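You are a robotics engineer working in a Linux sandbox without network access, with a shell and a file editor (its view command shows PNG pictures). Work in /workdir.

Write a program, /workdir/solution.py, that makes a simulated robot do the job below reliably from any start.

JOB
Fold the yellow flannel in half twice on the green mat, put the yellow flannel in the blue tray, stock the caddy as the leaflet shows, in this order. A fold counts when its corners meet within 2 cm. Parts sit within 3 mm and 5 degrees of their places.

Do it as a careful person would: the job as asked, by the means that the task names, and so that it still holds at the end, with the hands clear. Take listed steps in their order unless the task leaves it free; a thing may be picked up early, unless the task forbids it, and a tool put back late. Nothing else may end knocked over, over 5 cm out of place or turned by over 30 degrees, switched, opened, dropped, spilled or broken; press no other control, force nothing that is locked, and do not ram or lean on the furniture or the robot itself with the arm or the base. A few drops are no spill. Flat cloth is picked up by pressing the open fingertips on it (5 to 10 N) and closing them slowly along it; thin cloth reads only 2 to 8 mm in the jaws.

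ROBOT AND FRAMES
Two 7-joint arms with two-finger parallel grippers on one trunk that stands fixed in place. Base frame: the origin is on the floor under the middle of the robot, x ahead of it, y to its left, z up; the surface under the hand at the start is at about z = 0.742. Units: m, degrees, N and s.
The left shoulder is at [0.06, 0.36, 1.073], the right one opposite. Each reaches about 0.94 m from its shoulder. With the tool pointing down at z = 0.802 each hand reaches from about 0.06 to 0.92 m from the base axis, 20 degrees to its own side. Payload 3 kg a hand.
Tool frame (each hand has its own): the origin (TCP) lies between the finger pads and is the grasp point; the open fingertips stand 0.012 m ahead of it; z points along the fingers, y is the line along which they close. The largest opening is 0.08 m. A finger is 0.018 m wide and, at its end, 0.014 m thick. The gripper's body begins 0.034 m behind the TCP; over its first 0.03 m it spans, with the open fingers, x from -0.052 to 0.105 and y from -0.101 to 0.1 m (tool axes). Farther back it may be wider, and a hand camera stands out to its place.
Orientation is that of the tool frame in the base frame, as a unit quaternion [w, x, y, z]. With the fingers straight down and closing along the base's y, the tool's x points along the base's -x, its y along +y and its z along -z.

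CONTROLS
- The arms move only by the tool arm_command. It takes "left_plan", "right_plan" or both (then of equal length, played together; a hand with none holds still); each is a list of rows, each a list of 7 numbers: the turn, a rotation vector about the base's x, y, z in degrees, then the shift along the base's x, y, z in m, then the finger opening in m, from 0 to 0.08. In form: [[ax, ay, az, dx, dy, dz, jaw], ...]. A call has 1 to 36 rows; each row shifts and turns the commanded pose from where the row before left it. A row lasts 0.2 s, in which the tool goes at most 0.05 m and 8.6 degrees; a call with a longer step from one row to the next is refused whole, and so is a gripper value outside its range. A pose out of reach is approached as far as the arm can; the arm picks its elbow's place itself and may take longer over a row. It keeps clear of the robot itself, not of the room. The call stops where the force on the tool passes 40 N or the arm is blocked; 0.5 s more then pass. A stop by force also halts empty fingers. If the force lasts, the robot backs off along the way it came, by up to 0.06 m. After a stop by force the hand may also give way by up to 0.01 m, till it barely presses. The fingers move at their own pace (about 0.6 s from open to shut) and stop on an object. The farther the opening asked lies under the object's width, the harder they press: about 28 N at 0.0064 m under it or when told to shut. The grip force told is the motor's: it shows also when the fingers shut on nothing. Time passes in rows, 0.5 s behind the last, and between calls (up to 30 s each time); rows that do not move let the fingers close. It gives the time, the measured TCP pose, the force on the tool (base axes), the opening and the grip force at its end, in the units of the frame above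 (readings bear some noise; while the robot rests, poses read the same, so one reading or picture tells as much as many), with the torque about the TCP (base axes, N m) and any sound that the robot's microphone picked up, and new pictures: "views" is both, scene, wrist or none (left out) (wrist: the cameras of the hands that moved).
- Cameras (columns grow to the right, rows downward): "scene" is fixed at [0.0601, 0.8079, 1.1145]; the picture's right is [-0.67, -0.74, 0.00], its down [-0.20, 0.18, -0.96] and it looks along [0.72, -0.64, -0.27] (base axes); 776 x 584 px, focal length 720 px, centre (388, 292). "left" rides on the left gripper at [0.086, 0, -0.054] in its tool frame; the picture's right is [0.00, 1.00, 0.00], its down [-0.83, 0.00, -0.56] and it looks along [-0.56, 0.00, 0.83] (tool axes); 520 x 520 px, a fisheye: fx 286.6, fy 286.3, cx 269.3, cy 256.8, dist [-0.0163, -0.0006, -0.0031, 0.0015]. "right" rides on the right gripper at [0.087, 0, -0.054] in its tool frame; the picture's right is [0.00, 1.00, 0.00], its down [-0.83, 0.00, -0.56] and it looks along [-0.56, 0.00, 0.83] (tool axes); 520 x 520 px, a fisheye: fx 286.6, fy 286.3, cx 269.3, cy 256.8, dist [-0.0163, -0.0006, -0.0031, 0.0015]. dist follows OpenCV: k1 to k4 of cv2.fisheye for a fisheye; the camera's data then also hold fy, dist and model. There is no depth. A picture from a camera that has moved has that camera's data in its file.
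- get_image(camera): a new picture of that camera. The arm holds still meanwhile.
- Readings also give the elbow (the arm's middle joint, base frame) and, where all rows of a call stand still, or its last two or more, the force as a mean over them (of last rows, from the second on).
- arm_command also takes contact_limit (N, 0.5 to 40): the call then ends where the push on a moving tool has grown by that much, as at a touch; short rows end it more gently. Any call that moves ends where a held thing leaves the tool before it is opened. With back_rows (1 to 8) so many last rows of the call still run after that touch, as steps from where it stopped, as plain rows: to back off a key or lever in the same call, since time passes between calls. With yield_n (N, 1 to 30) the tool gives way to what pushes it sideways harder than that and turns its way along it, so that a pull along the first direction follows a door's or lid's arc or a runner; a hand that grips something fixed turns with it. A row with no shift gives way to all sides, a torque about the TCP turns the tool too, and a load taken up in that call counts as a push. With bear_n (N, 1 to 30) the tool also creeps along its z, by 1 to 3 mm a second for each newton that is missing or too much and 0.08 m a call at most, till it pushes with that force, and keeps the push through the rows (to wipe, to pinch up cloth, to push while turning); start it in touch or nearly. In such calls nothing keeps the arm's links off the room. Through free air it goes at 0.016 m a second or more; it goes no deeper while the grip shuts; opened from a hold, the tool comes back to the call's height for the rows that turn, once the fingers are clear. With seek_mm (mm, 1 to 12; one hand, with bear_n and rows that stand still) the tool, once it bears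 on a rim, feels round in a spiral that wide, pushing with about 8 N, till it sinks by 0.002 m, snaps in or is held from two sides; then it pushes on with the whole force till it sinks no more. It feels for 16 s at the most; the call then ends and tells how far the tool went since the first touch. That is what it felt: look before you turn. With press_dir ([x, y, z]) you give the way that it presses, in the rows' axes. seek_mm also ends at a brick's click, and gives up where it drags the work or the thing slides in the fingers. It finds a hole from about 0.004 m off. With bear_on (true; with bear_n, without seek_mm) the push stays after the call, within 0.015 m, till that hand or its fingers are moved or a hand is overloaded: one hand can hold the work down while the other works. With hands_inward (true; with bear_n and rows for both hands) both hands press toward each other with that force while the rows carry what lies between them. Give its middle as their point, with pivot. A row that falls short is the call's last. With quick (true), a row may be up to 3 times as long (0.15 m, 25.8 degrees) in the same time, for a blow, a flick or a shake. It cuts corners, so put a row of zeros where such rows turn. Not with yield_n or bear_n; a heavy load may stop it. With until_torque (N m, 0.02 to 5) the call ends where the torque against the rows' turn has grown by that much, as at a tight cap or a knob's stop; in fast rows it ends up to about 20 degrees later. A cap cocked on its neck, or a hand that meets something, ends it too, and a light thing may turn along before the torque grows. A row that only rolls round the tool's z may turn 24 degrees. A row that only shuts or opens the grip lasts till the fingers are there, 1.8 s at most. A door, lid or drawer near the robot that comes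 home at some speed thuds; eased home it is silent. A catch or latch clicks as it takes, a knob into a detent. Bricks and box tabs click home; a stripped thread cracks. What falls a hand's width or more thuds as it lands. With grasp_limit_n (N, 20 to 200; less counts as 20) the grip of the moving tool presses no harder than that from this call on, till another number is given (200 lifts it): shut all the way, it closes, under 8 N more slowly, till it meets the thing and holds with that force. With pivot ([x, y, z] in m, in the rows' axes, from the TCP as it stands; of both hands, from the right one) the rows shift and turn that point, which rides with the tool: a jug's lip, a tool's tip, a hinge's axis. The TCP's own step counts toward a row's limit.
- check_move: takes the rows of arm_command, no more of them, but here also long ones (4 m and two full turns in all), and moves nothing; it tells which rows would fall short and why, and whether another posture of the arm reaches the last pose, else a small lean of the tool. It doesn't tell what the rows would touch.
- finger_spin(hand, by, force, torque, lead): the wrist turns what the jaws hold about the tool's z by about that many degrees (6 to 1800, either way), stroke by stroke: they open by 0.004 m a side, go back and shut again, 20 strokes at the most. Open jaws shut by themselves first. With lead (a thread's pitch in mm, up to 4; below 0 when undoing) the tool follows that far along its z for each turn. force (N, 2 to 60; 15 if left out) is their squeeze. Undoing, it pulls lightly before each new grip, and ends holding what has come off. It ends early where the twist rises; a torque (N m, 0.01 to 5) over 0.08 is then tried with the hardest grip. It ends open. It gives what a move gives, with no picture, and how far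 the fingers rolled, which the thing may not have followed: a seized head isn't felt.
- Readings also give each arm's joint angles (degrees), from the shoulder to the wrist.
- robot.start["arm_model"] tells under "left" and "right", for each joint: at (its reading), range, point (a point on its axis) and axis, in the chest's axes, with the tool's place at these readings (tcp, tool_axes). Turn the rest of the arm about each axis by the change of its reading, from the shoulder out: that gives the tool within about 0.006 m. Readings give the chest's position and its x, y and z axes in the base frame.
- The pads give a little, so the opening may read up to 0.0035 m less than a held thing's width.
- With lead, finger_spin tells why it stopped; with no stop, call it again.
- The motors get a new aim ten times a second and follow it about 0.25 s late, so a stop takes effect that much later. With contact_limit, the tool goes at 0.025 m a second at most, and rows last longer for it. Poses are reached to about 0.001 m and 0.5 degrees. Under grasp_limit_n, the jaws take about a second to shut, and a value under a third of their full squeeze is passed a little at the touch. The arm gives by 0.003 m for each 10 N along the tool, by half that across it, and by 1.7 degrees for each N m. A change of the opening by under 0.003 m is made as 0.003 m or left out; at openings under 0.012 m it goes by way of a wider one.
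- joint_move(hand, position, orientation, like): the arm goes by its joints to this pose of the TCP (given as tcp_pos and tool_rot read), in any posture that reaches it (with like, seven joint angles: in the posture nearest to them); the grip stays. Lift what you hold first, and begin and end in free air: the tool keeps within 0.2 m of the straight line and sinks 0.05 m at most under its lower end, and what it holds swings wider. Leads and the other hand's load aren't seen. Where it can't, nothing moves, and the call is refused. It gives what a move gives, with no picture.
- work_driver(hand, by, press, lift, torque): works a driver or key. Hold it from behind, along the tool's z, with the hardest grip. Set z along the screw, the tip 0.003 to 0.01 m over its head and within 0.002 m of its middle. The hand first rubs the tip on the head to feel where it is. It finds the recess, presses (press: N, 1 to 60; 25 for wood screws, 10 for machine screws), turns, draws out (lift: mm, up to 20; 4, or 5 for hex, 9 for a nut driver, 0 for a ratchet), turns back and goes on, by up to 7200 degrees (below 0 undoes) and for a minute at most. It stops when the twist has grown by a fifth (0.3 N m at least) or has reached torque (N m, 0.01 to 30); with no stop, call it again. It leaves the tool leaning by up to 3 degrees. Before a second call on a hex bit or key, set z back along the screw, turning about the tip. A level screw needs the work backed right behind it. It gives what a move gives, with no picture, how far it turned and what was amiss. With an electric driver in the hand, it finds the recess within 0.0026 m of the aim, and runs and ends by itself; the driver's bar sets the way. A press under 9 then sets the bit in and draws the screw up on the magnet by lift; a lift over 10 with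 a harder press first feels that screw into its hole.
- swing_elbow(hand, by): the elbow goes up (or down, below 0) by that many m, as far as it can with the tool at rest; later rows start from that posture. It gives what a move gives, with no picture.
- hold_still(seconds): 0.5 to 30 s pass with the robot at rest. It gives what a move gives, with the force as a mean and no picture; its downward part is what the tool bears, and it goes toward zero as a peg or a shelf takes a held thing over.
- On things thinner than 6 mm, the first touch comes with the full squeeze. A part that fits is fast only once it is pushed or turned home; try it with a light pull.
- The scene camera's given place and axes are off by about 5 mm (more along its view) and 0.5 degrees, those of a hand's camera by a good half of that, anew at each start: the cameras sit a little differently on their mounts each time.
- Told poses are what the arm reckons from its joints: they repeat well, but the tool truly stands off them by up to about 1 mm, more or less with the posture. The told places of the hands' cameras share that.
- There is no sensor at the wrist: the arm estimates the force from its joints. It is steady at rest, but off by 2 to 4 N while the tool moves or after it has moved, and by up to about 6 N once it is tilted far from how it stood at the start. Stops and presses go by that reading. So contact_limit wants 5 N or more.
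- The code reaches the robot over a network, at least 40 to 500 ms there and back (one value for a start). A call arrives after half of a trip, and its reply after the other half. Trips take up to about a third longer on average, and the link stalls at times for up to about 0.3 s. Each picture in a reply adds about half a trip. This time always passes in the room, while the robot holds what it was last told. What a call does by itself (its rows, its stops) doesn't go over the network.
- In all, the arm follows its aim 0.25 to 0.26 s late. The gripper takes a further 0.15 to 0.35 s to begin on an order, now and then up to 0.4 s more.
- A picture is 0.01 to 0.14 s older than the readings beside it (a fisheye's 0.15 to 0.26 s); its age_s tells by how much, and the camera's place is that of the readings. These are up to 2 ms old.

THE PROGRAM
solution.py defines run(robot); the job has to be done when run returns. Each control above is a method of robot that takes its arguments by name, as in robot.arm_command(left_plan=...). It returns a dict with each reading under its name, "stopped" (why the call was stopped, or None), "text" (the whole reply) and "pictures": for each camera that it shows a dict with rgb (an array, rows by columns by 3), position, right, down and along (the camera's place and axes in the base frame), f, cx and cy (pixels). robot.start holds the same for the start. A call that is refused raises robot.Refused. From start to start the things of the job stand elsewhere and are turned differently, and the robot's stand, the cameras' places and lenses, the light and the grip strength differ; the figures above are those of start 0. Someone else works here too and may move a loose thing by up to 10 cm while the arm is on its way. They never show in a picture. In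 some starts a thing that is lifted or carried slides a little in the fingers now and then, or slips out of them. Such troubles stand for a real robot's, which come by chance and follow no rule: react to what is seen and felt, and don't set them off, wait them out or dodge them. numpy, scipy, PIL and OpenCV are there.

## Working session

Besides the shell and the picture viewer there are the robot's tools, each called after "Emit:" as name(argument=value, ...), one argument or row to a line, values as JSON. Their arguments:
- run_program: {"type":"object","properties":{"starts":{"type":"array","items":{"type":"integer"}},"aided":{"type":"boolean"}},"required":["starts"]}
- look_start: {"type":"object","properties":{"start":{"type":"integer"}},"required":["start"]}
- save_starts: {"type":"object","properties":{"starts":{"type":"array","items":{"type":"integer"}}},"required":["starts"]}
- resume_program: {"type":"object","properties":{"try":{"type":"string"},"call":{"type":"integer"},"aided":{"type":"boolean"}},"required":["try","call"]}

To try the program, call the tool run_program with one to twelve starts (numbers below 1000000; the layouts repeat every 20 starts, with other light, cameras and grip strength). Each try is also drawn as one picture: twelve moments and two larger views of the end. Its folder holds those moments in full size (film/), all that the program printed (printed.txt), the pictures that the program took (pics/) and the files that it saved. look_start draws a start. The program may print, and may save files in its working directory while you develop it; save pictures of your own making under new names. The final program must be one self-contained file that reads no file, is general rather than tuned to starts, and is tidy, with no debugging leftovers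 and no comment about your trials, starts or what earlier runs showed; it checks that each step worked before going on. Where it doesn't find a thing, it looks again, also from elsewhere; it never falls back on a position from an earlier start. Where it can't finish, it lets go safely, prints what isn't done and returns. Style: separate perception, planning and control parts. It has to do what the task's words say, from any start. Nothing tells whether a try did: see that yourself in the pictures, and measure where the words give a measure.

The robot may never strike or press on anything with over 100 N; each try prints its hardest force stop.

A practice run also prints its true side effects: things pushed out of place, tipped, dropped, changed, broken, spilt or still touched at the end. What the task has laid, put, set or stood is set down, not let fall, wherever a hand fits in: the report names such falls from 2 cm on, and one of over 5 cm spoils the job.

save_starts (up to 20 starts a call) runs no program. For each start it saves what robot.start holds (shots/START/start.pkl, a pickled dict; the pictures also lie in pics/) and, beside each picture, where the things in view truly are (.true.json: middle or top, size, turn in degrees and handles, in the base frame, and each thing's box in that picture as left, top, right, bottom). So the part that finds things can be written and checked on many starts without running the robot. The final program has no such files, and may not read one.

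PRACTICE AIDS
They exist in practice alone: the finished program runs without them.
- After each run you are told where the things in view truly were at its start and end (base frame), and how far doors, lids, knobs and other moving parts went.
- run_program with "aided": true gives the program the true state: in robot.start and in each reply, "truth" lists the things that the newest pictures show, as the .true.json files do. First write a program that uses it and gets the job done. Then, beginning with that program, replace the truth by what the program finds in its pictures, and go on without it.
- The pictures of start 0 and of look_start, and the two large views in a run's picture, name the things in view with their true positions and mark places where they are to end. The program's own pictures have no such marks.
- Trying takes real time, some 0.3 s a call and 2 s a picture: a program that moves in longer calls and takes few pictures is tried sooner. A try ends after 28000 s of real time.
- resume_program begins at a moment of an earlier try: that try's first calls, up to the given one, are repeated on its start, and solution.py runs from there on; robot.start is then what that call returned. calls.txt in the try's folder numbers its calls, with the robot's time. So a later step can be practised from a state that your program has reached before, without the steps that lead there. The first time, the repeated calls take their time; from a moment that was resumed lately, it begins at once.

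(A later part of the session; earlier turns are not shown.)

```bash
cd /workdir; cat src/c_parts.py
```

```text
# ======================================================================================
# Perception: the caddy and its parts, by fitting their shapes to the pictures
# ======================================================================================

class Convex:
    """A convex solid: its corners, the planes of its faces, and samples of its edges.
    A sample is four vectors: its place, the edge's direction and the normals of the two faces."""

    def __init__(self, corners):
        self.corners = np.asarray(corners, float)
        hull = spatial.ConvexHull(self.corners)
        self.planes = np.unique(hull.equations.round(6), axis=0)
        normals, edges = hull.equations[:, :3], []
        for face, (triangle, neighbours) in enumerate(zip(hull.simplices, hull.neighbors)):
            for k, other in enumerate(neighbours):
                if other > face and normals[face] @ normals[other] < 0.9999:
                    edges += edge_samples(*self.corners[np.delete(triangle, k)], normals[face], normals[other])
        self.edges = np.array(edges)

    def hides(self, eye, points):
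        """Whether the solid stands between the eye and points."""
        depth = points @ self.planes[:, :3].T + self.planes[:, 3] + 0.0002
        rate = (eye - points) @ self.planes[:, :3].T
        crossing = -depth / np.where(np.abs(rate) < 1e-9, 1e-9, rate)
        return np.where(rate < 0, crossing, 0).max(1) < np.where(rate < 0, 1, crossing).min(1)

    def outside_by(self, points):
        return (points @ self.planes[:, :3].T + self.planes[:, 3]).max(-1)


def edge_samples(start, end, normal, other_normal):
    count = int(np.ceil(np.linalg.norm(end - start) / 0.003))
    return [[start + (k + 0.5) / count * (end - start), unit(end - start), normal, other_normal] for k in range(count)]


def ring(radius, sides=32):
    return radius * np.array([heading(360 * k / sides) for k in range(sides)])


def oblong(length, width, rounding=0.0):
    corners = np.array([[1, 1], [-1, 1], [-1, -1], [1, -1]]) * [length / 2 - rounding, width / 2 - rounding]
    return np.unique([corner + rounding * heading(90 * k + turn) for k, corner in enumerate(corners)
                      for turn in (0, 30, 60, 90)], axis=0) if rounding else corners


def prism(outline, bottom, top):
    return Convex([at(point, z) for point in outline for z in (bottom, top)])


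def turned(*profile):
    """The solid turned from a profile of (radius, height)."""
    sides = max(12, int(1500 * profile[0][0]))
    return Convex([at(point, z) for radius, z in profile for point in ring(radius, sides)])


def cuboid(low, high):
    return Convex(list(itertools.product(*zip(low, high))))


@dataclass(frozen=True, eq=False)
class Shape:
    """A thing's solids, standing on its origin. The first is its main one."""
    name: str
    solids: list
    colour: str = ""
    place: tuple = ()       # in the caddy, as the leaflet shows it
    holes: tuple = ()       # outlines in its top

    @cached_property
    def size(self):
        return np.ptp(self.solids[0].corners, axis=0)

    @property
    def is_round(self):
        return len(self.solids[0].corners) > 8

    @cached_property
    def edges(self):
        rims = [sample for hole in self.holes for start, end in zip(hole, np.roll(hole, -1, 0))
                for sample in edge_samples(at(start, self.size[2]), at(end, self.size[2]), UP, at(left_of(unit(end - start)), 0))]
        return np.concatenate([solid.edges for solid in self.solids] + [np.reshape(rims, (-1, 4, 3))])

    @cached_property
    def points(self):
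        """Points all over the edges, about 8 mm apart, and the corners of all but the round solids."""
        places = np.concatenate([solid.edges[:, 0] for solid in self.solids])
        thinned = places[np.unique(np.round(places / 0.008), axis=0, return_index=True)[1]]
        return np.concatenate([thinned] + [solid.corners for solid in self.solids if len(solid.corners) < 20])


def bob(name, colour, radius, felt, height, place):
    bevel = 0.00125
    return Shape(name, [turned((radius, bevel), (radius, felt - bevel), (radius - bevel, 0), (radius - bevel, felt)),
                        turned((0.003, felt), (0.003, height))], colour, place)


def bar(colour, place):
    return Shape(colour + " bar", [prism(oblong(0.036, 0.022), 0, 0.055)], colour, place)


BOTTLE = Shape("bottle", [turned((0.018, 0), (0.018, 0.0615), (0.011, 0.073)), turned((0.012, 0.073), (0.012, 0.086))],
               "label", (-0.0698, 0.022))
LEAFLET_STEPS = ((bob("grey bob", "grey", 0.015, 0.044, 0.066, (0.0698, 0.022)),
                  bob("orange bob", "orange", 0.022, 0.04, 0.062, (0.0, 0.022)), BOTTLE),
                 (bar("red", (0.066, -0.036)), bar("white", (0.0, -0.036)), bar("blue", (-0.066, -0.036))))
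PARTS = LEAFLET_STEPS[0] + LEAFLET_STEPS[1]
PLAY, HOLE_FLOOR = 0.0006, 0.012
CADDY = Shape("caddy", [prism(oblong(0.2, 0.12, 0.008), 0, 0.032)], "wood", holes=tuple(
    part.place + (ring(part.size[0] / 2 + PLAY) if part.is_round else oblong(*(part.size[:2] + 2 * PLAY))) for part in PARTS))


@dataclass(frozen=True, eq=False)
class Body:
    """A shape at a place; the columns of axes are its own axes."""
    shape: Shape
    pos: np.ndarray
    axes: np.ndarray

    @staticmethod
    def standing(shape, pos, yaw=0.0):
        return Body(shape, np.asarray(pos, float), Rotation.from_euler("z", yaw, degrees=True).as_matrix())

    def world(self, points):
        return self.pos + np.asarray(points, float) @ self.axes.T

    def local(self, points):
        return (np.asarray(points, float) - self.pos) @ self.axes

    @property
    def middle(self):
        return self.world(self.shape.size[2] / 2 * UP)

    @property
    def yaw(self):
        return angle_of(self.axes[:, 0])

    @property
    def tilt(self):
        return float(np.degrees(np.arccos(np.clip(self.axes[2, 2], -1, 1))))

    @property
    def corners(self):
        return self.world(np.concatenate([solid.corners for solid in self.shape.solids]))

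    @cached_property
    def points(self):
        return self.world(self.shape.points)

    def gap_to(self, other):
        """About how far the bodies are apart, if that is under 3 cm; below 0 if they meet."""
        gaps = [0.03]
        for one, two in ((self, other), (other, self)):
            near = two.points[np.all((two.points > one.points.min(0) - 0.03) & (two.points < one.points.max(0) + 0.03), axis=1)]
            gaps += [one.outside_by(near).min()] if len(near) else []
        return min(gaps)

    def moved(self, turn, shift, about=None):
        """The body turned by a rotation vector about a point (its middle), then shifted."""
        matrix, about = Rotation.from_rotvec(turn, degrees=True).as_matrix(), self.middle if about is None else about
        return Body(self.shape, about + matrix @ (self.pos - about) + shift, matrix @ self.axes)

    def hides(self, eye, points):
        return np.any([solid.hides(self.local(eye), self.local(points)) for solid in self.shape.solids], axis=0)

    def outside_by(self, points):
        return np.min([solid.outside_by(self.local(points)) for solid in self.shape.solids], axis=0)

    def edges_seen(self, view, others):
        """The samples of outlines and sharp edges that a view shows, as places and directions in the body's own axes."""
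        places, directions, first, second = np.moveaxis(self.shape.edges, 1, 0)
        sight = self.local(view.position) - places
        faces = np.array([(first * sight).sum(1) > 0, (second * sight).sum(1) > 0])
        seen = faces.any(0) & (~faces.all(0) | ((first * second).sum(1) < 0.5))
        seen[seen] = view.shows(view.project(self.world(places[seen])))
        for other in [self, *others]:
            seen[seen] = ~other.hides(view.position, self.world(places[seen]))
        return places[seen], directions[seen]


PALM = Shape("palm, with its box, its camera and the flange", [
    Convex([(x * thick, way * y, z) for x in (-1, 1) for way in (-1, 1)
            for thick, y, z in ((0.02, 0.101, -0.034), (0.021, 0.101, -0.1), (0.031, 0.04, -0.05), (0.031, 0.04, -0.11))]),
    cuboid((-0.053, -0.018, -0.085), (0, 0.018, -0.043)), cuboid((0.075, -0.018, -0.09), (0.113, 0.018, -0.044)),
    cuboid((0, -0.018, -0.11), (0.09, 0.018, -0.062)), turned((0.046, -0.2), (0.046, -0.098))])


@lru_cache(maxsize=200)
def fingers_at(jaw, margin=0.0):
    """The two fingers in the tool frame."""
    tip = [(y, z) for y in (-margin, 0.0145 + margin) for z in (TIP_AHEAD + margin, -0.008)]
    root = [(-margin, -0.008), (0.0145 + margin, -0.008), (0.028 + margin, -0.024), (0.028 + margin, -0.04), (-margin, -0.04)]
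    return Shape("fingers", [Convex([(x * (FINGER_HALF_WIDTH + margin), way * (jaw / 2 + y), z) for x in (-1, 1) for y, z in profile])
                             for way in (-1, 1) for profile in (tip, root)])


def find_edges(view, body, others, reach):
    """Where the picture has edges near the body's: its samples, their normals in the picture,
    the pixels found up to reach away along these, and how sharp the edge is there."""
    places, directions = body.edges_seen(view, others)
    pixels = view.project(body.world(places))
    along = view.project(body.world(places + 0.0005 * directions)) - pixels
    along /= np.linalg.norm(along, axis=1, keepdims=True) + 1e-9
    normals, steps = along[:, ::-1] * [-1, 1], np.arange(-reach - 0.5, reach + 0.6, 0.5)
    probes = (pixels[:, None, None] + steps[:, None, None] * normals[:, None, None]
              + np.array([-1.5, 0, 1.5])[:, None] * along[:, None, None])
    change = np.linalg.norm(np.einsum("nsack,nk->nsc", view.slopes(probes), normals), axis=-1) / 3
    best = 1 + np.argmax((change * np.exp(-0.5 * (steps / reach) ** 2))[:, 1:-1], axis=1)
    before, peak, after = (change[np.arange(len(best)), best + k] for k in (-1, 0, 1))
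    offsets = steps[best] + 0.5 * np.clip((after - before) / np.maximum(2 * (2 * peak - before - after), 1e-6), -1, 1)
    return places, normals, pixels + offsets[:, None] * normals, peak


def fit(body, views, freedom, others=(), reaches=(6, 4, 3, 2)):
    """The body moved until its edges lie on those of the pictures, and the share of them that do.
    Each row of freedom is a way for it to move, a turn and a shift of about the size to be expected."""
    freedom, values = np.asarray(freedom, float), np.zeros(len(freedom))
    grains = [max(1.0, 0.0006 * view.focal[0] / np.linalg.norm(body.middle - view.position)) for view in views]

    def moved(values):
        return body.moved(*np.split(values @ freedom, 2))

    def gaps(values):
        guess = moved(values)
        return np.concatenate([((view.project(guess.world(places)) - pixels) * normals).sum(1) / grain
                               for view, grain, (places, normals, pixels, _) in zip(views, grains, found)])

    for reach in reaches:
        found = [find_edges(view, moved(values), others, round(reach * grain)) for view, grain in zip(views, grains)]
        sharp = np.clip(np.concatenate([edges[3] for edges in found]) / SHARP_EDGE, 0, 1)
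        if len(sharp) < 15:
            return body, 0.0
        for _ in range(4):
            off = gaps(values)
            slopes = np.column_stack([(gaps(values + 0.01 * step) - off) / 0.01 for step in np.eye(len(values))])
            weights = sharp / (1 + (off / (0.25 * reach)) ** 2) * min(1, 80 / len(sharp))
            values = values - np.linalg.solve(slopes.T @ (weights[:, None] * slopes) + np.eye(len(values)),
                                              slopes.T @ (weights * off) + values)
    return moved(values), np.sum((np.abs(gaps(values)) < 1.0) & (sharp > 0.4)) / max(len(sharp), 50)


def leeway(turns, shifts, axes=np.eye(3)):
    """A freedom for fit: turns about three axes and shifts along them."""
    return np.block([[np.diag(turns) @ axes.T, np.zeros((3, 3))], [np.zeros((3, 3)), np.diag(shifts) @ axes.T]])


def likeness(plan, colour):
    """How much each cell of a plan looks like a thing of this colour, from 0 to 1."""
    if colour in COLOURS:
        return plan.colour(colour).astype(np.float32)
    light, red, blue = plan.ratios
    plain = (np.abs(red) < 0.13) & (np.abs(blue) < 0.2) & plan.seen
    if not plain.any():
        return plain.astype(np.float32)
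    usual = np.percentile(light[plain], 25)
    bench = (plain & (light < 1.4 * usual)).astype(np.float32)
    bright = light / ((cv2.GaussianBlur(light * bench, (0, 0), 15) + 0.01 * usual) / (cv2.GaussianBlur(bench, (0, 0), 15) + 0.01))
    if colour == "grey":
        return plain * np.clip((bright - 1.05) / 0.3, 0, 1) * ~grown(bright > 2.2, 1)
    return np.maximum(plain * np.clip((bright - 1.4) / 0.6, 0, 1), (colour == "label") * (red < -0.5) * (blue < -0.2))


def silhouette(plan, view, z, bodies):
    """The cells of a plan at the height z that bodies stand in front of."""
    mask = np.zeros(plan.seen.shape, np.uint8)
    for body in bodies:
        for solid in body.shape.solids:
            rays = body.world(solid.corners) - view.position
            places = view.position[:2] + rays[:, :2] * (z - view.position[2]) / np.minimum(rays[:, 2:], -1e-3)
            cv2.fillConvexPoly(mask, cv2.convexHull(np.round((places - plan.low) / plan.step)[:, ::-1].astype(np.int32)), 1)
    return mask > 0


def ways_to_rest(shape, place, floor, lying):
    """The shape on a floor, standing or lying, turned every way, with its middle over a place."""
    tips = [] if not lying else [[90, 0, 0]] if shape.is_round else [[90, 0, 0], [0, 90, 0]]
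    for tip in tips or [[0, 0, 0]]:
        body = Body.standing(shape, at(place, 0)).moved(tip, 0)
        body = body.moved([0, 0, 0], (floor - body.corners[:, 2].min()) * UP)
        step = np.degrees(0.005 / np.linalg.norm(body.corners[:, :2] - place, axis=1).max())
        period = 180 if not shape.is_round else 360 if lying or shape.holes else step
        yield from (body.moved([0, 0, yaw], 0) for yaw in np.arange(0, period, step))


def best_shift(body, views, others, spread):
    """The body shifted level to where the pictures have the most edges along its own, and a score for it."""
    shifts = np.moveaxis(np.mgrid[-spread:spread:0.002, -spread:spread:0.002], 0, -1).reshape(-1, 2)
    total, count = np.zeros(len(shifts)), 10
    for view in views:
        places, directions = body.edges_seen(view, others)
        points = body.world(places)
        pixels = view.project(points)
        along, *rates = (1000 * (view.project(points + 0.001 * way) - pixels) for way in (directions @ body.axes.T, *np.eye(3)[:2]))
        facing = np.round(np.degrees(np.arctan2(along[:, 0], -along[:, 1])) / 22.5).astype(int) % 8
        total += view.edge_maps[(facing, *view.cells(pixels + np.tensordot(shifts, rates, 1)))].sum(1)
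        count += len(points)
    return body.moved([0, 0, 0], at(shifts[np.argmax(total)], 0)), total.max() / count


def seated(part, caddy):
    """The part in its place in the caddy."""
    return Body(part, caddy.world(at(part.place, HOLE_FLOOR)), caddy.axes)


class Bench:
    """What stands on the bench: the caddy and its parts, where they were last seen."""

    SURE, LIKELY = 0.72, 0.55       # shares of a thing's edges that a picture has to show

    def __init__(self, mat):
        self.mat, self.bodies, self.leaflet = mat, {}, None
        self.stocked = set()
        self.low, self.high = mat.middle + (-0.23, -0.21), mat.middle + (0.235, 0.66)

    def others(self, shape):
        return [body for body in self.bodies.values() if body.shape is not shape]

    def loose(self):
        return [self.bodies[part] for part in PARTS if part not in self.stocked]

    def place_of(self, part):
        return seated(part, self.bodies[CADDY])

    def enter(self, body):
        """Note where a thing is; the parts in the caddy go with it."""
        self.bodies[body.shape] = body
        self.bodies.update({part: self.place_of(part) for part in self.stocked})

    def forget(self, shape):
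        self.bodies.pop(shape, None)
        self.stocked.discard(shape)

    def floor(self, place, shape=None):
        """The height of what a thing would rest on here."""
        caddy = self.bodies.get(CADDY)
        if shape is not CADDY and caddy is not None and caddy.outside_by(at(place, caddy.middle[2])) < 0:
            return caddy.pos[2] + CADDY.size[2]
        return MAT_Z if self.mat.outside_by(place) < 0 else BENCH_Z

    def has(self, place):
        return bool(np.all(place > self.low) and np.all(place < self.high) and self.leaflet_gap(at(place, BENCH_Z)) > 0.005)

    def note_leaflet(self, views):
        """Trace the foot of the leaflet, the large white patch at the back of the bench."""
        plans = [Plan(view, self.low + (0.3, 0), self.high + (0.15, 0), BENCH_Z, 0.002) for view in views]
        white = largest(opened(np.any([likeness(plan, "white") > 0.9 for plan in plans], axis=0), 1))
        front = np.where(white.any(0), np.argmax(white, axis=0), 10 * len(white))
        front = ndimage.minimum_filter1d(ndimage.median_filter(front, 45), 21)
        self.leaflet = plans[0].places(np.column_stack([front, np.arange(len(front))]))

    def leaflet_gap(self, points):
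        """How far points stay before the leaflet, which leans back."""
        x, y, z = np.atleast_2d(points).T
        return (np.interp(y, self.leaflet[:, 1], self.leaflet[:, 0]) + 0.35 * (z - BENCH_Z) - x).min()

    # ---- following what is known

    def leeway(self, body):
        """How a thing may sit off from where it is thought to rest; on the mat's edge it may lean."""
        if body.shape is CADDY:
            return leeway((0.7, 0.7, 5), (0.01, 0.01, 0.001))
        lean = 3 if abs(self.mat.outside_by(body.middle[:2])) < 0.025 else 0
        return leeway((lean, lean, 0 if body.shape.is_round and body.tilt < 45 else 10), (0.01, 0.01, 0.0004))

    def follow(self, body, views, held=()):
        return fit(body, views, self.leeway(body), [*self.others(body.shape), *held], (8, 6, 4, 3, 2))

    def refit(self, body, view, *held):
        """The body's place, corrected by a close view."""
        body, share = self.follow(body, [view], held)
        note("refit", body.shape.name, share, body.pos, body.yaw, body.tilt)
        if share < self.LIKELY:
            raise Trouble(f"the {body.shape.name} is not where it was")
        self.enter(body)
        return body

    def check(self, view):
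        """Make sure that the things that a view should show nearby are still where they were."""
        for body in [self.bodies[CADDY], *self.loose()]:
            if np.linalg.norm(body.middle - view.position) < 0.35 and len(body.edges_seen(view, self.others(body.shape))[0]) > 45:
                note("check", body.shape.name, self.follow(body, [view])[1])
                if self.follow(body, [view])[1] < 0.4:
                    raise Trouble(f"the {body.shape.name} is not where it was")

    def note_seated(self, part, views):
        """Whether the views show the part in its place in the caddy; if so, it counts as stocked."""
        place = self.place_of(part)
        body, share = fit(place, views, leeway((0, 0, 0), (0.0007, 0.0007, 0.003)), self.others(part))
        note("seated", part.name, share, body.middle - place.middle)
        if share < 0.62 or np.linalg.norm(body.middle - place.middle) > 0.003:
            return False
        self.stocked.add(part)
        self.enter(place)
        return True

    # ---- searching

    def survey(self, views, shapes, least):
        """Find these things where they were, or else anywhere; returns those that show with a rating under least."""
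        if self.leaflet is None:
            self.note_leaflet(views)
        missing = []
        for shape in sorted(shapes, key=lambda shape: ("wood", "red", "blue", "orange", "label", "white", "grey").index(shape.colour)):
            before = self.bodies.get(shape) if shape not in self.stocked else None
            self.forget(shape)
            if shape is not CADDY and self.note_seated(shape, views):
                continue
            rating, body = self.follow(before, views)[::-1] if before else (0.0, None)
            for lying in (False, True)[:1 if shape is CADDY else 2]:
                if rating < self.SURE + 0.08 * lying:
                    rating, body = max((rating, body), self.search(shape, views, lying), key=lambda found: found[0])
            note("search", shape.name, rating, *((body.middle, body.yaw, body.tilt) if body else ()))
            if rating > least:
                self.enter(body)
            elif shape is CADDY:
                return shapes
            else:
                missing.append(shape)
        return missing

    def search(self, shape, views, lying):
        """A rating from 0 to 1 and the body that best explains a patch of the shape's colour."""
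        others, scale = self.others(shape), shape.size[1]
        z = BENCH_Z + 0.9 * shape.size[1 if lying else 2]
        plans = [Plan(view, self.low - 0.04, self.high + 0.04, z, 0.002) for view in views]
        if shape is CADDY:
            others = [other for other in others if other.shape not in self.stocked]
        free = [plan.seen & ~grown(silhouette(plan, view, z, others), 1) for plan, view in zip(plans, views)]
        alike = [likeness(plan, shape.colour) * mask for plan, mask in zip(plans, free)]
        mean = (np.sum(alike, axis=0) / np.maximum(np.sum(free, axis=0), 1)).astype(np.float32)
        if shape is CADDY:
            mean = closed(opened(mean > 0.4, 2), 16).astype(np.float32)
        blobs = cv2.GaussianBlur(mean, (0, 0), 150 * scale) - cv2.GaussianBlur(mean, (0, 0), 450 * scale)
        peaks = np.argwhere((blobs == ndimage.maximum_filter(blobs, int(500 * scale))) & (blobs > 0.06))
        places = [plans[0].places(cell) for cell in sorted(peaks, key=lambda cell: -blobs[tuple(cell)])]
        tries = [best_shift(body, views, others, max(0.022, 0.4 * scale)) for place in list(filter(self.has, places))[:8]
                 for body in ways_to_rest(shape, place, self.floor(place, shape), lying)]
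        found = [(0.0, None)]
        for body, _ in sorted(tries, key=lambda tried: -tried[1])[:6]:
            body, share = fit(body, views, self.leeway(body), others)
            if shape is CADDY and self.stocked:
                body, share = fit(body, views, self.leeway(body), others + [seated(part, body) for part in self.stocked])
            shown = [like[silhouette(plan, view, z, [body]) & mask] for plan, view, like, mask in zip(plans, views, alike, free)]
            found.append((self.has(body.middle[:2]) * share * min(1, np.concatenate(shown + [[0]]).mean() / 0.2), body))
        return max(found, key=lambda rated: rated[0])
```

```bash
cd /workdir; cat src/f_caddy.py src/d_ctl.py
```

```text
# ======================================================================================
# Planning: moving the caddy's parts
# ======================================================================================

ROLL_MIDDLE, ROLL_RANGE = {"left": -45.0, "right": 45.0}, 150.0     # the wrist's turn from the shoulder's bearing
GRIP_HEIGHT = {"bottle": 0.056, "orange bob": 0.037, "grey bob": 0.04, "bar": 0.048}
TILTS = sorted(range(-65, 66, 5), key=abs)
OPEN_BY, RELEASE_BY = 0.014, 0.008      # how much wider than a part the fingers stand before and after holding it
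WEB_OPEN_BY = 0.01
EASY, BEARABLE = 1.0, 1.25              # limits for a pose's awkwardness


def twins(body):
    """The poses that look the same as this one, being turned about its own axis."""
    return [body.moved(turn * body.axes[:, 2], 0) for turn in range(0, 360, 10 if body.shape.is_round else 180)]


def tool_pose(hand, pos, axes):
    return Pose.from_rotation(pos, Rotation.from_matrix(axes), bearing(hand, pos) + ROLL_MIDDLE[hand])


def room_for(bench, hand, pose, jaw, obstacles, touched=None):
    """How far the hand and the wrist behind it stay from the bench, the leaflet and these bodies, up to 3 cm.
    The fingers may come close to the touched shape."""
    palm, fingers = Body(PALM, pose.pos, pose.axes), Body(fingers_at(round(jaw, 3)), pose.pos, pose.axes)
    wrist = wrist_centre(hand, pose)
    arm = unit(SHOULDER[hand] - wrist)
    balls = wrist + np.array([[0, 0], [0, 0.06], [0, -0.06], [0.06, 0.05], [0.06, -0.05], [0.13, 0]]) @ [
        arm, unit(np.cross(arm, pose.axes[:, 2]))]
    gaps = [palm.points[:, 2].min() - MAT_Z, balls[:, 2].min() - 0.055 - MAT_Z,
            bench.leaflet_gap(palm.points), bench.leaflet_gap(fingers.points)]
    for other in obstacles:
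        gaps += [palm.gap_to(other), spatial.distance.cdist(balls, other.points).min() - 0.055]
        gaps += [fingers.gap_to(other)] if other.shape is not touched else []
    return min(gaps)


def awkwardness(bench, hand, pose, jaw, obstacles, touched=None):
    """A cost for working in this pose; infinite where the arm does not reach it or has no room."""
    reach, roll = stretch(hand, pose), pose.yaw - bearing(hand, pose.pos)
    if reach > FULL_STRETCH - 0.003 or abs(roll - ROLL_MIDDLE[hand]) > ROLL_RANGE or np.linalg.norm(pose.lean) > 66:
        return np.inf
    room = room_for(bench, hand, pose, jaw, obstacles, touched)
    if room < 0.003:
        return np.inf
    return np.linalg.norm(pose.lean) / 60 + abs(roll) / 400 + 60 * max(0.014 - room, 0) + 40 * max(reach - 0.69, 0)


@dataclass(frozen=True, eq=False)
class Grip:
    """A hand on a body, and the body's width between the fingers."""
    hand: str
    pose: Pose
    body: Body
    width: float

    def taking_to(self, goal):
        """The same grip when the body stands as goal does."""
        turn = goal.axes @ self.body.axes.T
        return replace(self, pose=tool_pose(self.hand, goal.pos + turn @ (self.pose.pos - self.body.pos), turn @ self.pose.axes), body=goal)

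    def with_hand_at(self, pose):
        """The same grip when the hand has moved."""
        turn = pose.axes @ self.pose.axes.T
        return replace(self, pose=pose, body=Body(self.body.shape, pose.pos + turn @ (self.body.pos - self.pose.pos), turn @ self.body.axes))

    def cost(self, bench, open_by, obstacles, touched=None):
        return awkwardness(bench, self.hand, self.pose, self.width + open_by, obstacles, touched)


def grips_on(hand, body, tilt):
    """The grips near a part's top whose fingers close level, tipped about that line by tilt from the part's axis.
    Those that are tipped far stay a little short of the axis, which adds to the arm's reach."""
    height, lowest = GRIP_HEIGHT.get(body.shape.name, GRIP_HEIGHT["bar"]), body.corners[:, 2].min() + 0.018
    ends = [body] if body.shape.is_round or body.tilt < 45 else [body, body.moved(180 * body.axes[:, 0], 0)]
    for end, turn in itertools.product(ends, range(0, 360, 10 if body.shape.is_round else 90)):
        short = np.sign(tilt) * (abs(tilt) > 35) * (0.006 if body.shape.is_round or turn % 180 else 0.011)
        pos, axes = end.world(at(-short * heading(turn), height + 0.004 * (abs(tilt) > 35))), end.axes @ Pose(UP, turn, tilt * heading(turn)).axes
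        if abs(axes[2, 1]) < 0.13 and axes[2, 2] < -0.4:
            yield Grip(hand, tool_pose(hand, at(pos, max(pos[2], lowest)), axes), end, body.shape.size[0 if turn % 180 == 90 else 1])


def transfers(bench, body, goals, touched=None):
    """Ways to take a part to one of the goals, as the grips that pick it up and set it down; the easiest first."""
    others, found = bench.others(body.shape), []
    for hand, tilt in itertools.product(HANDS, TILTS):
        if found and body.tilt < 45 and abs(tilt) / 30 > min(way[0] for way in found) + 0.3:
            continue
        picks = sorted(((grip.cost(bench, OPEN_BY, others), grip) for grip in grips_on(hand, body, tilt)), key=lambda pick: pick[0])
        for cost, pick in picks[:1] if body.shape.is_round and body.tilt < 45 else picks:
            if cost < np.inf:
                places = [pick.taking_to(goal) for goal in goals]
                found.append(min(((cost + place.cost(bench, RELEASE_BY, others, touched), pick, place) for place in places),
                                 key=lambda way: way[0]))
    return [way for way in sorted(found, key=lambda way: way[0]) if way[0] < np.inf]


def can_be_seated(bench, part, caddy, obstacles, limit):
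    """Whether some grip puts the part in its place at a cost under the limit."""
    return any(grip.cost(bench, RELEASE_BY, obstacles, CADDY) < limit for tilt in TILTS if abs(tilt) / 60 < limit
               for hand in HANDS for grip in grips_on(hand, seated(part, caddy), tilt))


def can_be_stocked(bench, caddy, parts, limit):
    """Whether the hands could put these parts in, one after the other, if the caddy stood so."""
    return all(can_be_seated(bench, part, caddy, [caddy] + [seated(other, caddy) for other in PARTS if other not in parts[k:]], limit)
               for k, part in reversed(list(enumerate(parts))))


def hard_to_seat(bench):
    """The loose parts that could not go straight to their places with ease when their turn comes."""
    trial = copy.copy(bench)
    trial.bodies = dict(bench.bodies)
    for body in bench.loose():
        seat = bench.place_of(body.shape)
        ways = transfers(trial, body, twins(seat), CADDY) if body.tilt < 20 else []
        if not ways or ways[0][0] > 2:
            yield body
        trial.bodies[body.shape] = seat


def caddy_grips(hand, caddy):
    """Grips on the wood between two holes, with a fingertip in each."""
    webs = (((0.0, -0.0115), 0.0257, 0), ((-0.0371, 0.022), 0.0328, 90), ((0.0387, 0.022), 0.0363, 90),
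            ((-0.033, -0.036), 0.0288, 90), ((0.033, -0.036), 0.0288, 90))
    for (place, width, across), flip, tilt in itertools.product(webs, (0, 180), range(-45, 46, 5)):
        way = np.sign(tilt) * heading(across + flip)
        own = Pose(at(place - min(abs(tilt) / 10000, 0.002) * way, CADDY.size[2] + 0.001), across + flip, abs(tilt) * way)
        tips = Body(fingers_at(round(width + WEB_OPEN_BY, 3)), own.pos, own.axes).points
        if all(max(cv2.pointPolygonTest(1000 * hole.astype(np.float32), 1000 * tip[:2], True) for hole in CADDY.holes) > 1.5
               for tip in tips[tips[:, 2] < CADDY.size[2] + 0.001]):
            yield Grip(hand, tool_pose(hand, caddy.world(own.pos), caddy.axes @ own.axes), caddy, width)


def caddy_shift(bench):
    """The least shift that lets the hands reach all empty places in the caddy, as its stages and the parts in their way."""
    caddy, loose = bench.bodies[CADDY], bench.loose()
    home, ways = bearing("left", caddy.pos) + 180, []
    for far, aside, turn in itertools.product((0.025, 0.045, 0.07, 0.1, 0.14), (0, -40, 40, -80, 80), (0, -27, 27, -60, 60)):
        stages = [caddy.moved([0, 0, share * turn], at(share * far * heading(home + aside), 0)) for share in np.linspace(0.2, 1, 5)]
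        if all(bench.leaflet_gap(stage.points) > min(bench.leaflet_gap(caddy.points), 0.01) - 0.002 for stage in stages):
            blocking = [body for body in loose if min(body.gap_to(stage) for stage in stages) < 0.012]
            ways.append((far + abs(turn) / 1200 + abs(aside) / 8000 + 0.05 * len(blocking), stages, blocking))
    for _, stages, blocking in sorted(ways, key=lambda way: way[0]):
        if can_be_stocked(bench, stages[-1], [body.shape for body in loose], EASY):
            return stages, blocking
    raise Trouble("the caddy's places are out of reach")


def free_stands(bench, body, beyond, reserved=()):
    """The part standing, turned every way, on roomy spots near it that lie left of the line y = beyond."""
    spots = np.moveaxis(np.mgrid[bench.low[0] + 0.09:0.77:0.01, beyond:bench.high[1] - 0.09:0.01], 0, -1).reshape(-1, 2)
    taken = np.concatenate([other.points[:, :2] for other in [*bench.others(body.shape), *reserved]])
    cost = (10 * np.maximum(0.11 - spatial.distance.cdist(spots, taken).min(1), 0) + np.linalg.norm(spots - body.middle[:2], axis=1)
            + (np.abs(bench.mat.outside_by(spots)) < 0.035))
    for _ in range(2):
        spot = spots[np.argmin(cost)]
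        cost += np.linalg.norm(spots - spot, axis=1) < 0.07
        yield from (Body.standing(body.shape, at(spot, bench.floor(spot)), yaw) for yaw in range(0, 360, 20))


def crossing(start, goal, height):
    """A path that rises, crosses at this height and comes down."""
    return [start.raised(height - start.pos[2]), goal.raised(height - goal.pos[2]), goal]


def carrying_path(bench, grip, goal):
    """The lowest crossing on which neither the hand nor the part in it comes near anything."""
    others, least = bench.others(grip.body.shape), max(grip.pose.pos[2] + 0.015, goal.pos[2])
    count = int(np.linalg.norm(goal.pos - grip.pose.pos) / 0.012 + abs(goal.yaw - grip.pose.yaw) / 6) + 5
    for height in np.arange(least, least + 0.13, 0.01):
        path = crossing(grip.pose, goal, height)
        grips = (grip.with_hand_at(path[0].blend(path[1], share)) for share in np.linspace(0, 1, count))
        if all(room_for(bench, grip.hand, moving.pose, grip.width, others, CADDY) > 0.012
               and moving.body.points[:, 2].min() > MAT_Z + 0.01
               and all(moving.body.gap_to(other) > (0.006 if other.shape is CADDY else 0.012) for other in others) for moving in grips):
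            break
    return path

# ======================================================================================
# Control: moving the hands
# ======================================================================================

class Arms:
    """Straight moves of one or both hands, their grips and their cameras."""

    ROWS, MOST_TURN = 36, 8.0

    def __init__(self, robot):
        self.robot = robot
        self.reading = robot.start
        self.jaw = {hand: 0.0 if self.reading[hand + "_gripper_force"] > 8 else JAW_MAX for hand in HANDS}
        self.mounts = {hand: np.zeros(6) for hand in HANDS}

    def pose(self, hand):
        pos = np.array(self.reading[hand + "_tcp_pos"], float)
        w, x, y, z = self.reading[hand + "_tool_rot"]
        roll = self.reading[hand + "_joint angles"][6] * (1 if hand == "left" else -1)
        return Pose.from_rotation(pos, Rotation.from_quat([x, y, z, w]), bearing(hand, pos) + roll)

    def width(self, hand):
        return float(self.reading[hand + "_gripper_width"])

    def force(self, hand):
        return np.array(self.reading.get(hand + "_mean force", self.reading[hand + "_ft_force"]), float)

    def torque(self, hand):
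        return np.array(self.reading[hand + "_torque"], float)

    def look(self, hand):
        """A picture from a hand's camera, taken once the arm has settled."""
        self.wait(0.5)
        view = View(self.robot.get_image(camera=hand)["pictures"][hand]).remounted(self.mounts[hand])
        pose = self.pose(hand)
        for finger in fingers_at(round(self.width(hand), 3), 0.0015).solids:
            view.cover(pose.pos + finger.corners @ pose.axes.T)
        return view

    def wait(self, seconds):
        self.reading = self.robot.hold_still(seconds=seconds)

    def play(self, rows, **options):
        """Send rows (hand -> list); returns why the call was stopped, or None."""
        plans = {hand + "_plan": [[float(v) for v in row] for row in plan] for hand, plan in rows.items()}
        self.reading = self.robot.arm_command(**plans, **options)
        self.jaw.update({hand: float(plan[-1][6]) for hand, plan in rows.items()})
        return self.reading["stopped"]

    def row(self, hand, start, goal):
        return [*(goal.rotation * start.rotation.inv()).as_rotvec(degrees=True), *(goal.pos - start.pos), self.jaw[hand]]

    def rows_along(self, paths, speed):
        """Rows that take the hands through their waypoints in step, at this speed in m/s."""
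        now = {hand: self.pose(hand) for hand in paths}
        rows = {hand: [] for hand in paths}
        for goals in zip(*paths.values()):
            legs = {hand: (now[hand], goal) for hand, goal in zip(paths, goals)}
            count = max(max(np.linalg.norm(b.pos - a.pos) / (0.2 * speed),
                            np.hypot(b.yaw - a.yaw, 1.2 * np.linalg.norm(b.lean - a.lean)) / self.MOST_TURN)
                        for a, b in legs.values())
            count = max(1, int(np.ceil(count)))
            for hand, (a, b) in legs.items():
                poses = [a.blend(b, k / count) for k in range(count + 1)]
                rows[hand] += [self.row(hand, p, q) for p, q in zip(poses, poses[1:])]
                now[hand] = b
        return rows

    def head_for(self, speed=0.22, **paths):
        """Move hands (left=, right=: a pose or a list of as many); returns why they did not arrive, or None."""
        paths = {hand: path if isinstance(path, list) else [path] for hand, path in paths.items()}
        for _ in range(2):
            rows = self.rows_along(paths, speed)
            for first in range(0, len(next(iter(rows.values()))), self.ROWS):
                stopped = self.play({hand: plan[first:first + self.ROWS] for hand, plan in rows.items()})
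                if stopped:
                    return stopped
            paths = {hand: path[-1:] for hand, path in paths.items()}
            short = {hand: np.linalg.norm(self.pose(hand).pos - path[0].pos) for hand, path in paths.items()}
            hand = max(short, key=short.get)
            if short[hand] < 0.012:
                return None
            if short[hand] > 0.04 or np.linalg.norm(self.force(hand)) > 7:
                break
        return f"the {hand} hand fell short of {np.round(paths[hand][0].pos, 3)}"

    def move(self, speed=0.22, **paths):
        """As head_for, where the hands have to arrive."""
        hindrance = self.head_for(speed, **paths)
        if hindrance:
            raise Trouble(hindrance)

    def possible(self, **paths):
        """Whether the arms can follow these paths (as for move) without falling short."""
        plans = {}
        for hand, path in paths.items():
            poses = [self.pose(hand)] + (path if isinstance(path, list) else [path])
            steps = [a.blend(b, share) for a, b in zip(poses, poses[1:]) for share in (0, 0.5)] + poses[-1:]
            plans[hand + "_plan"] = [[float(v) for v in self.row(hand, p, q)] for p, q in zip(steps, steps[1:])]
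        try:
            verdict = self.robot.check_move(**plans)["text"]
        except self.robot.Refused:
            return False
        note("check", verdict[:150]) if "fall short" in verdict else None
        return "fall short" not in verdict

    def first_possible(self, choices):
        """The first of some sets of paths (hand -> path) that the arms can follow."""
        for paths in choices:
            if self.possible(**paths):
                return paths
        raise Trouble("the arms find no way")

    def press(self, hands, force, rows):
        """Bear down with the hands where they are."""
        self.play({hand: [[0] * 6 + [self.jaw[hand]]] * rows for hand in hands}, bear_n=force, press_dir=DOWN)

    def grip(self, **jaws):
        """Open or shut hands (left=, right=: the opening) where they are."""
        self.play({hand: [[0] * 6 + [jaw]] for hand, jaw in jaws.items()})
```

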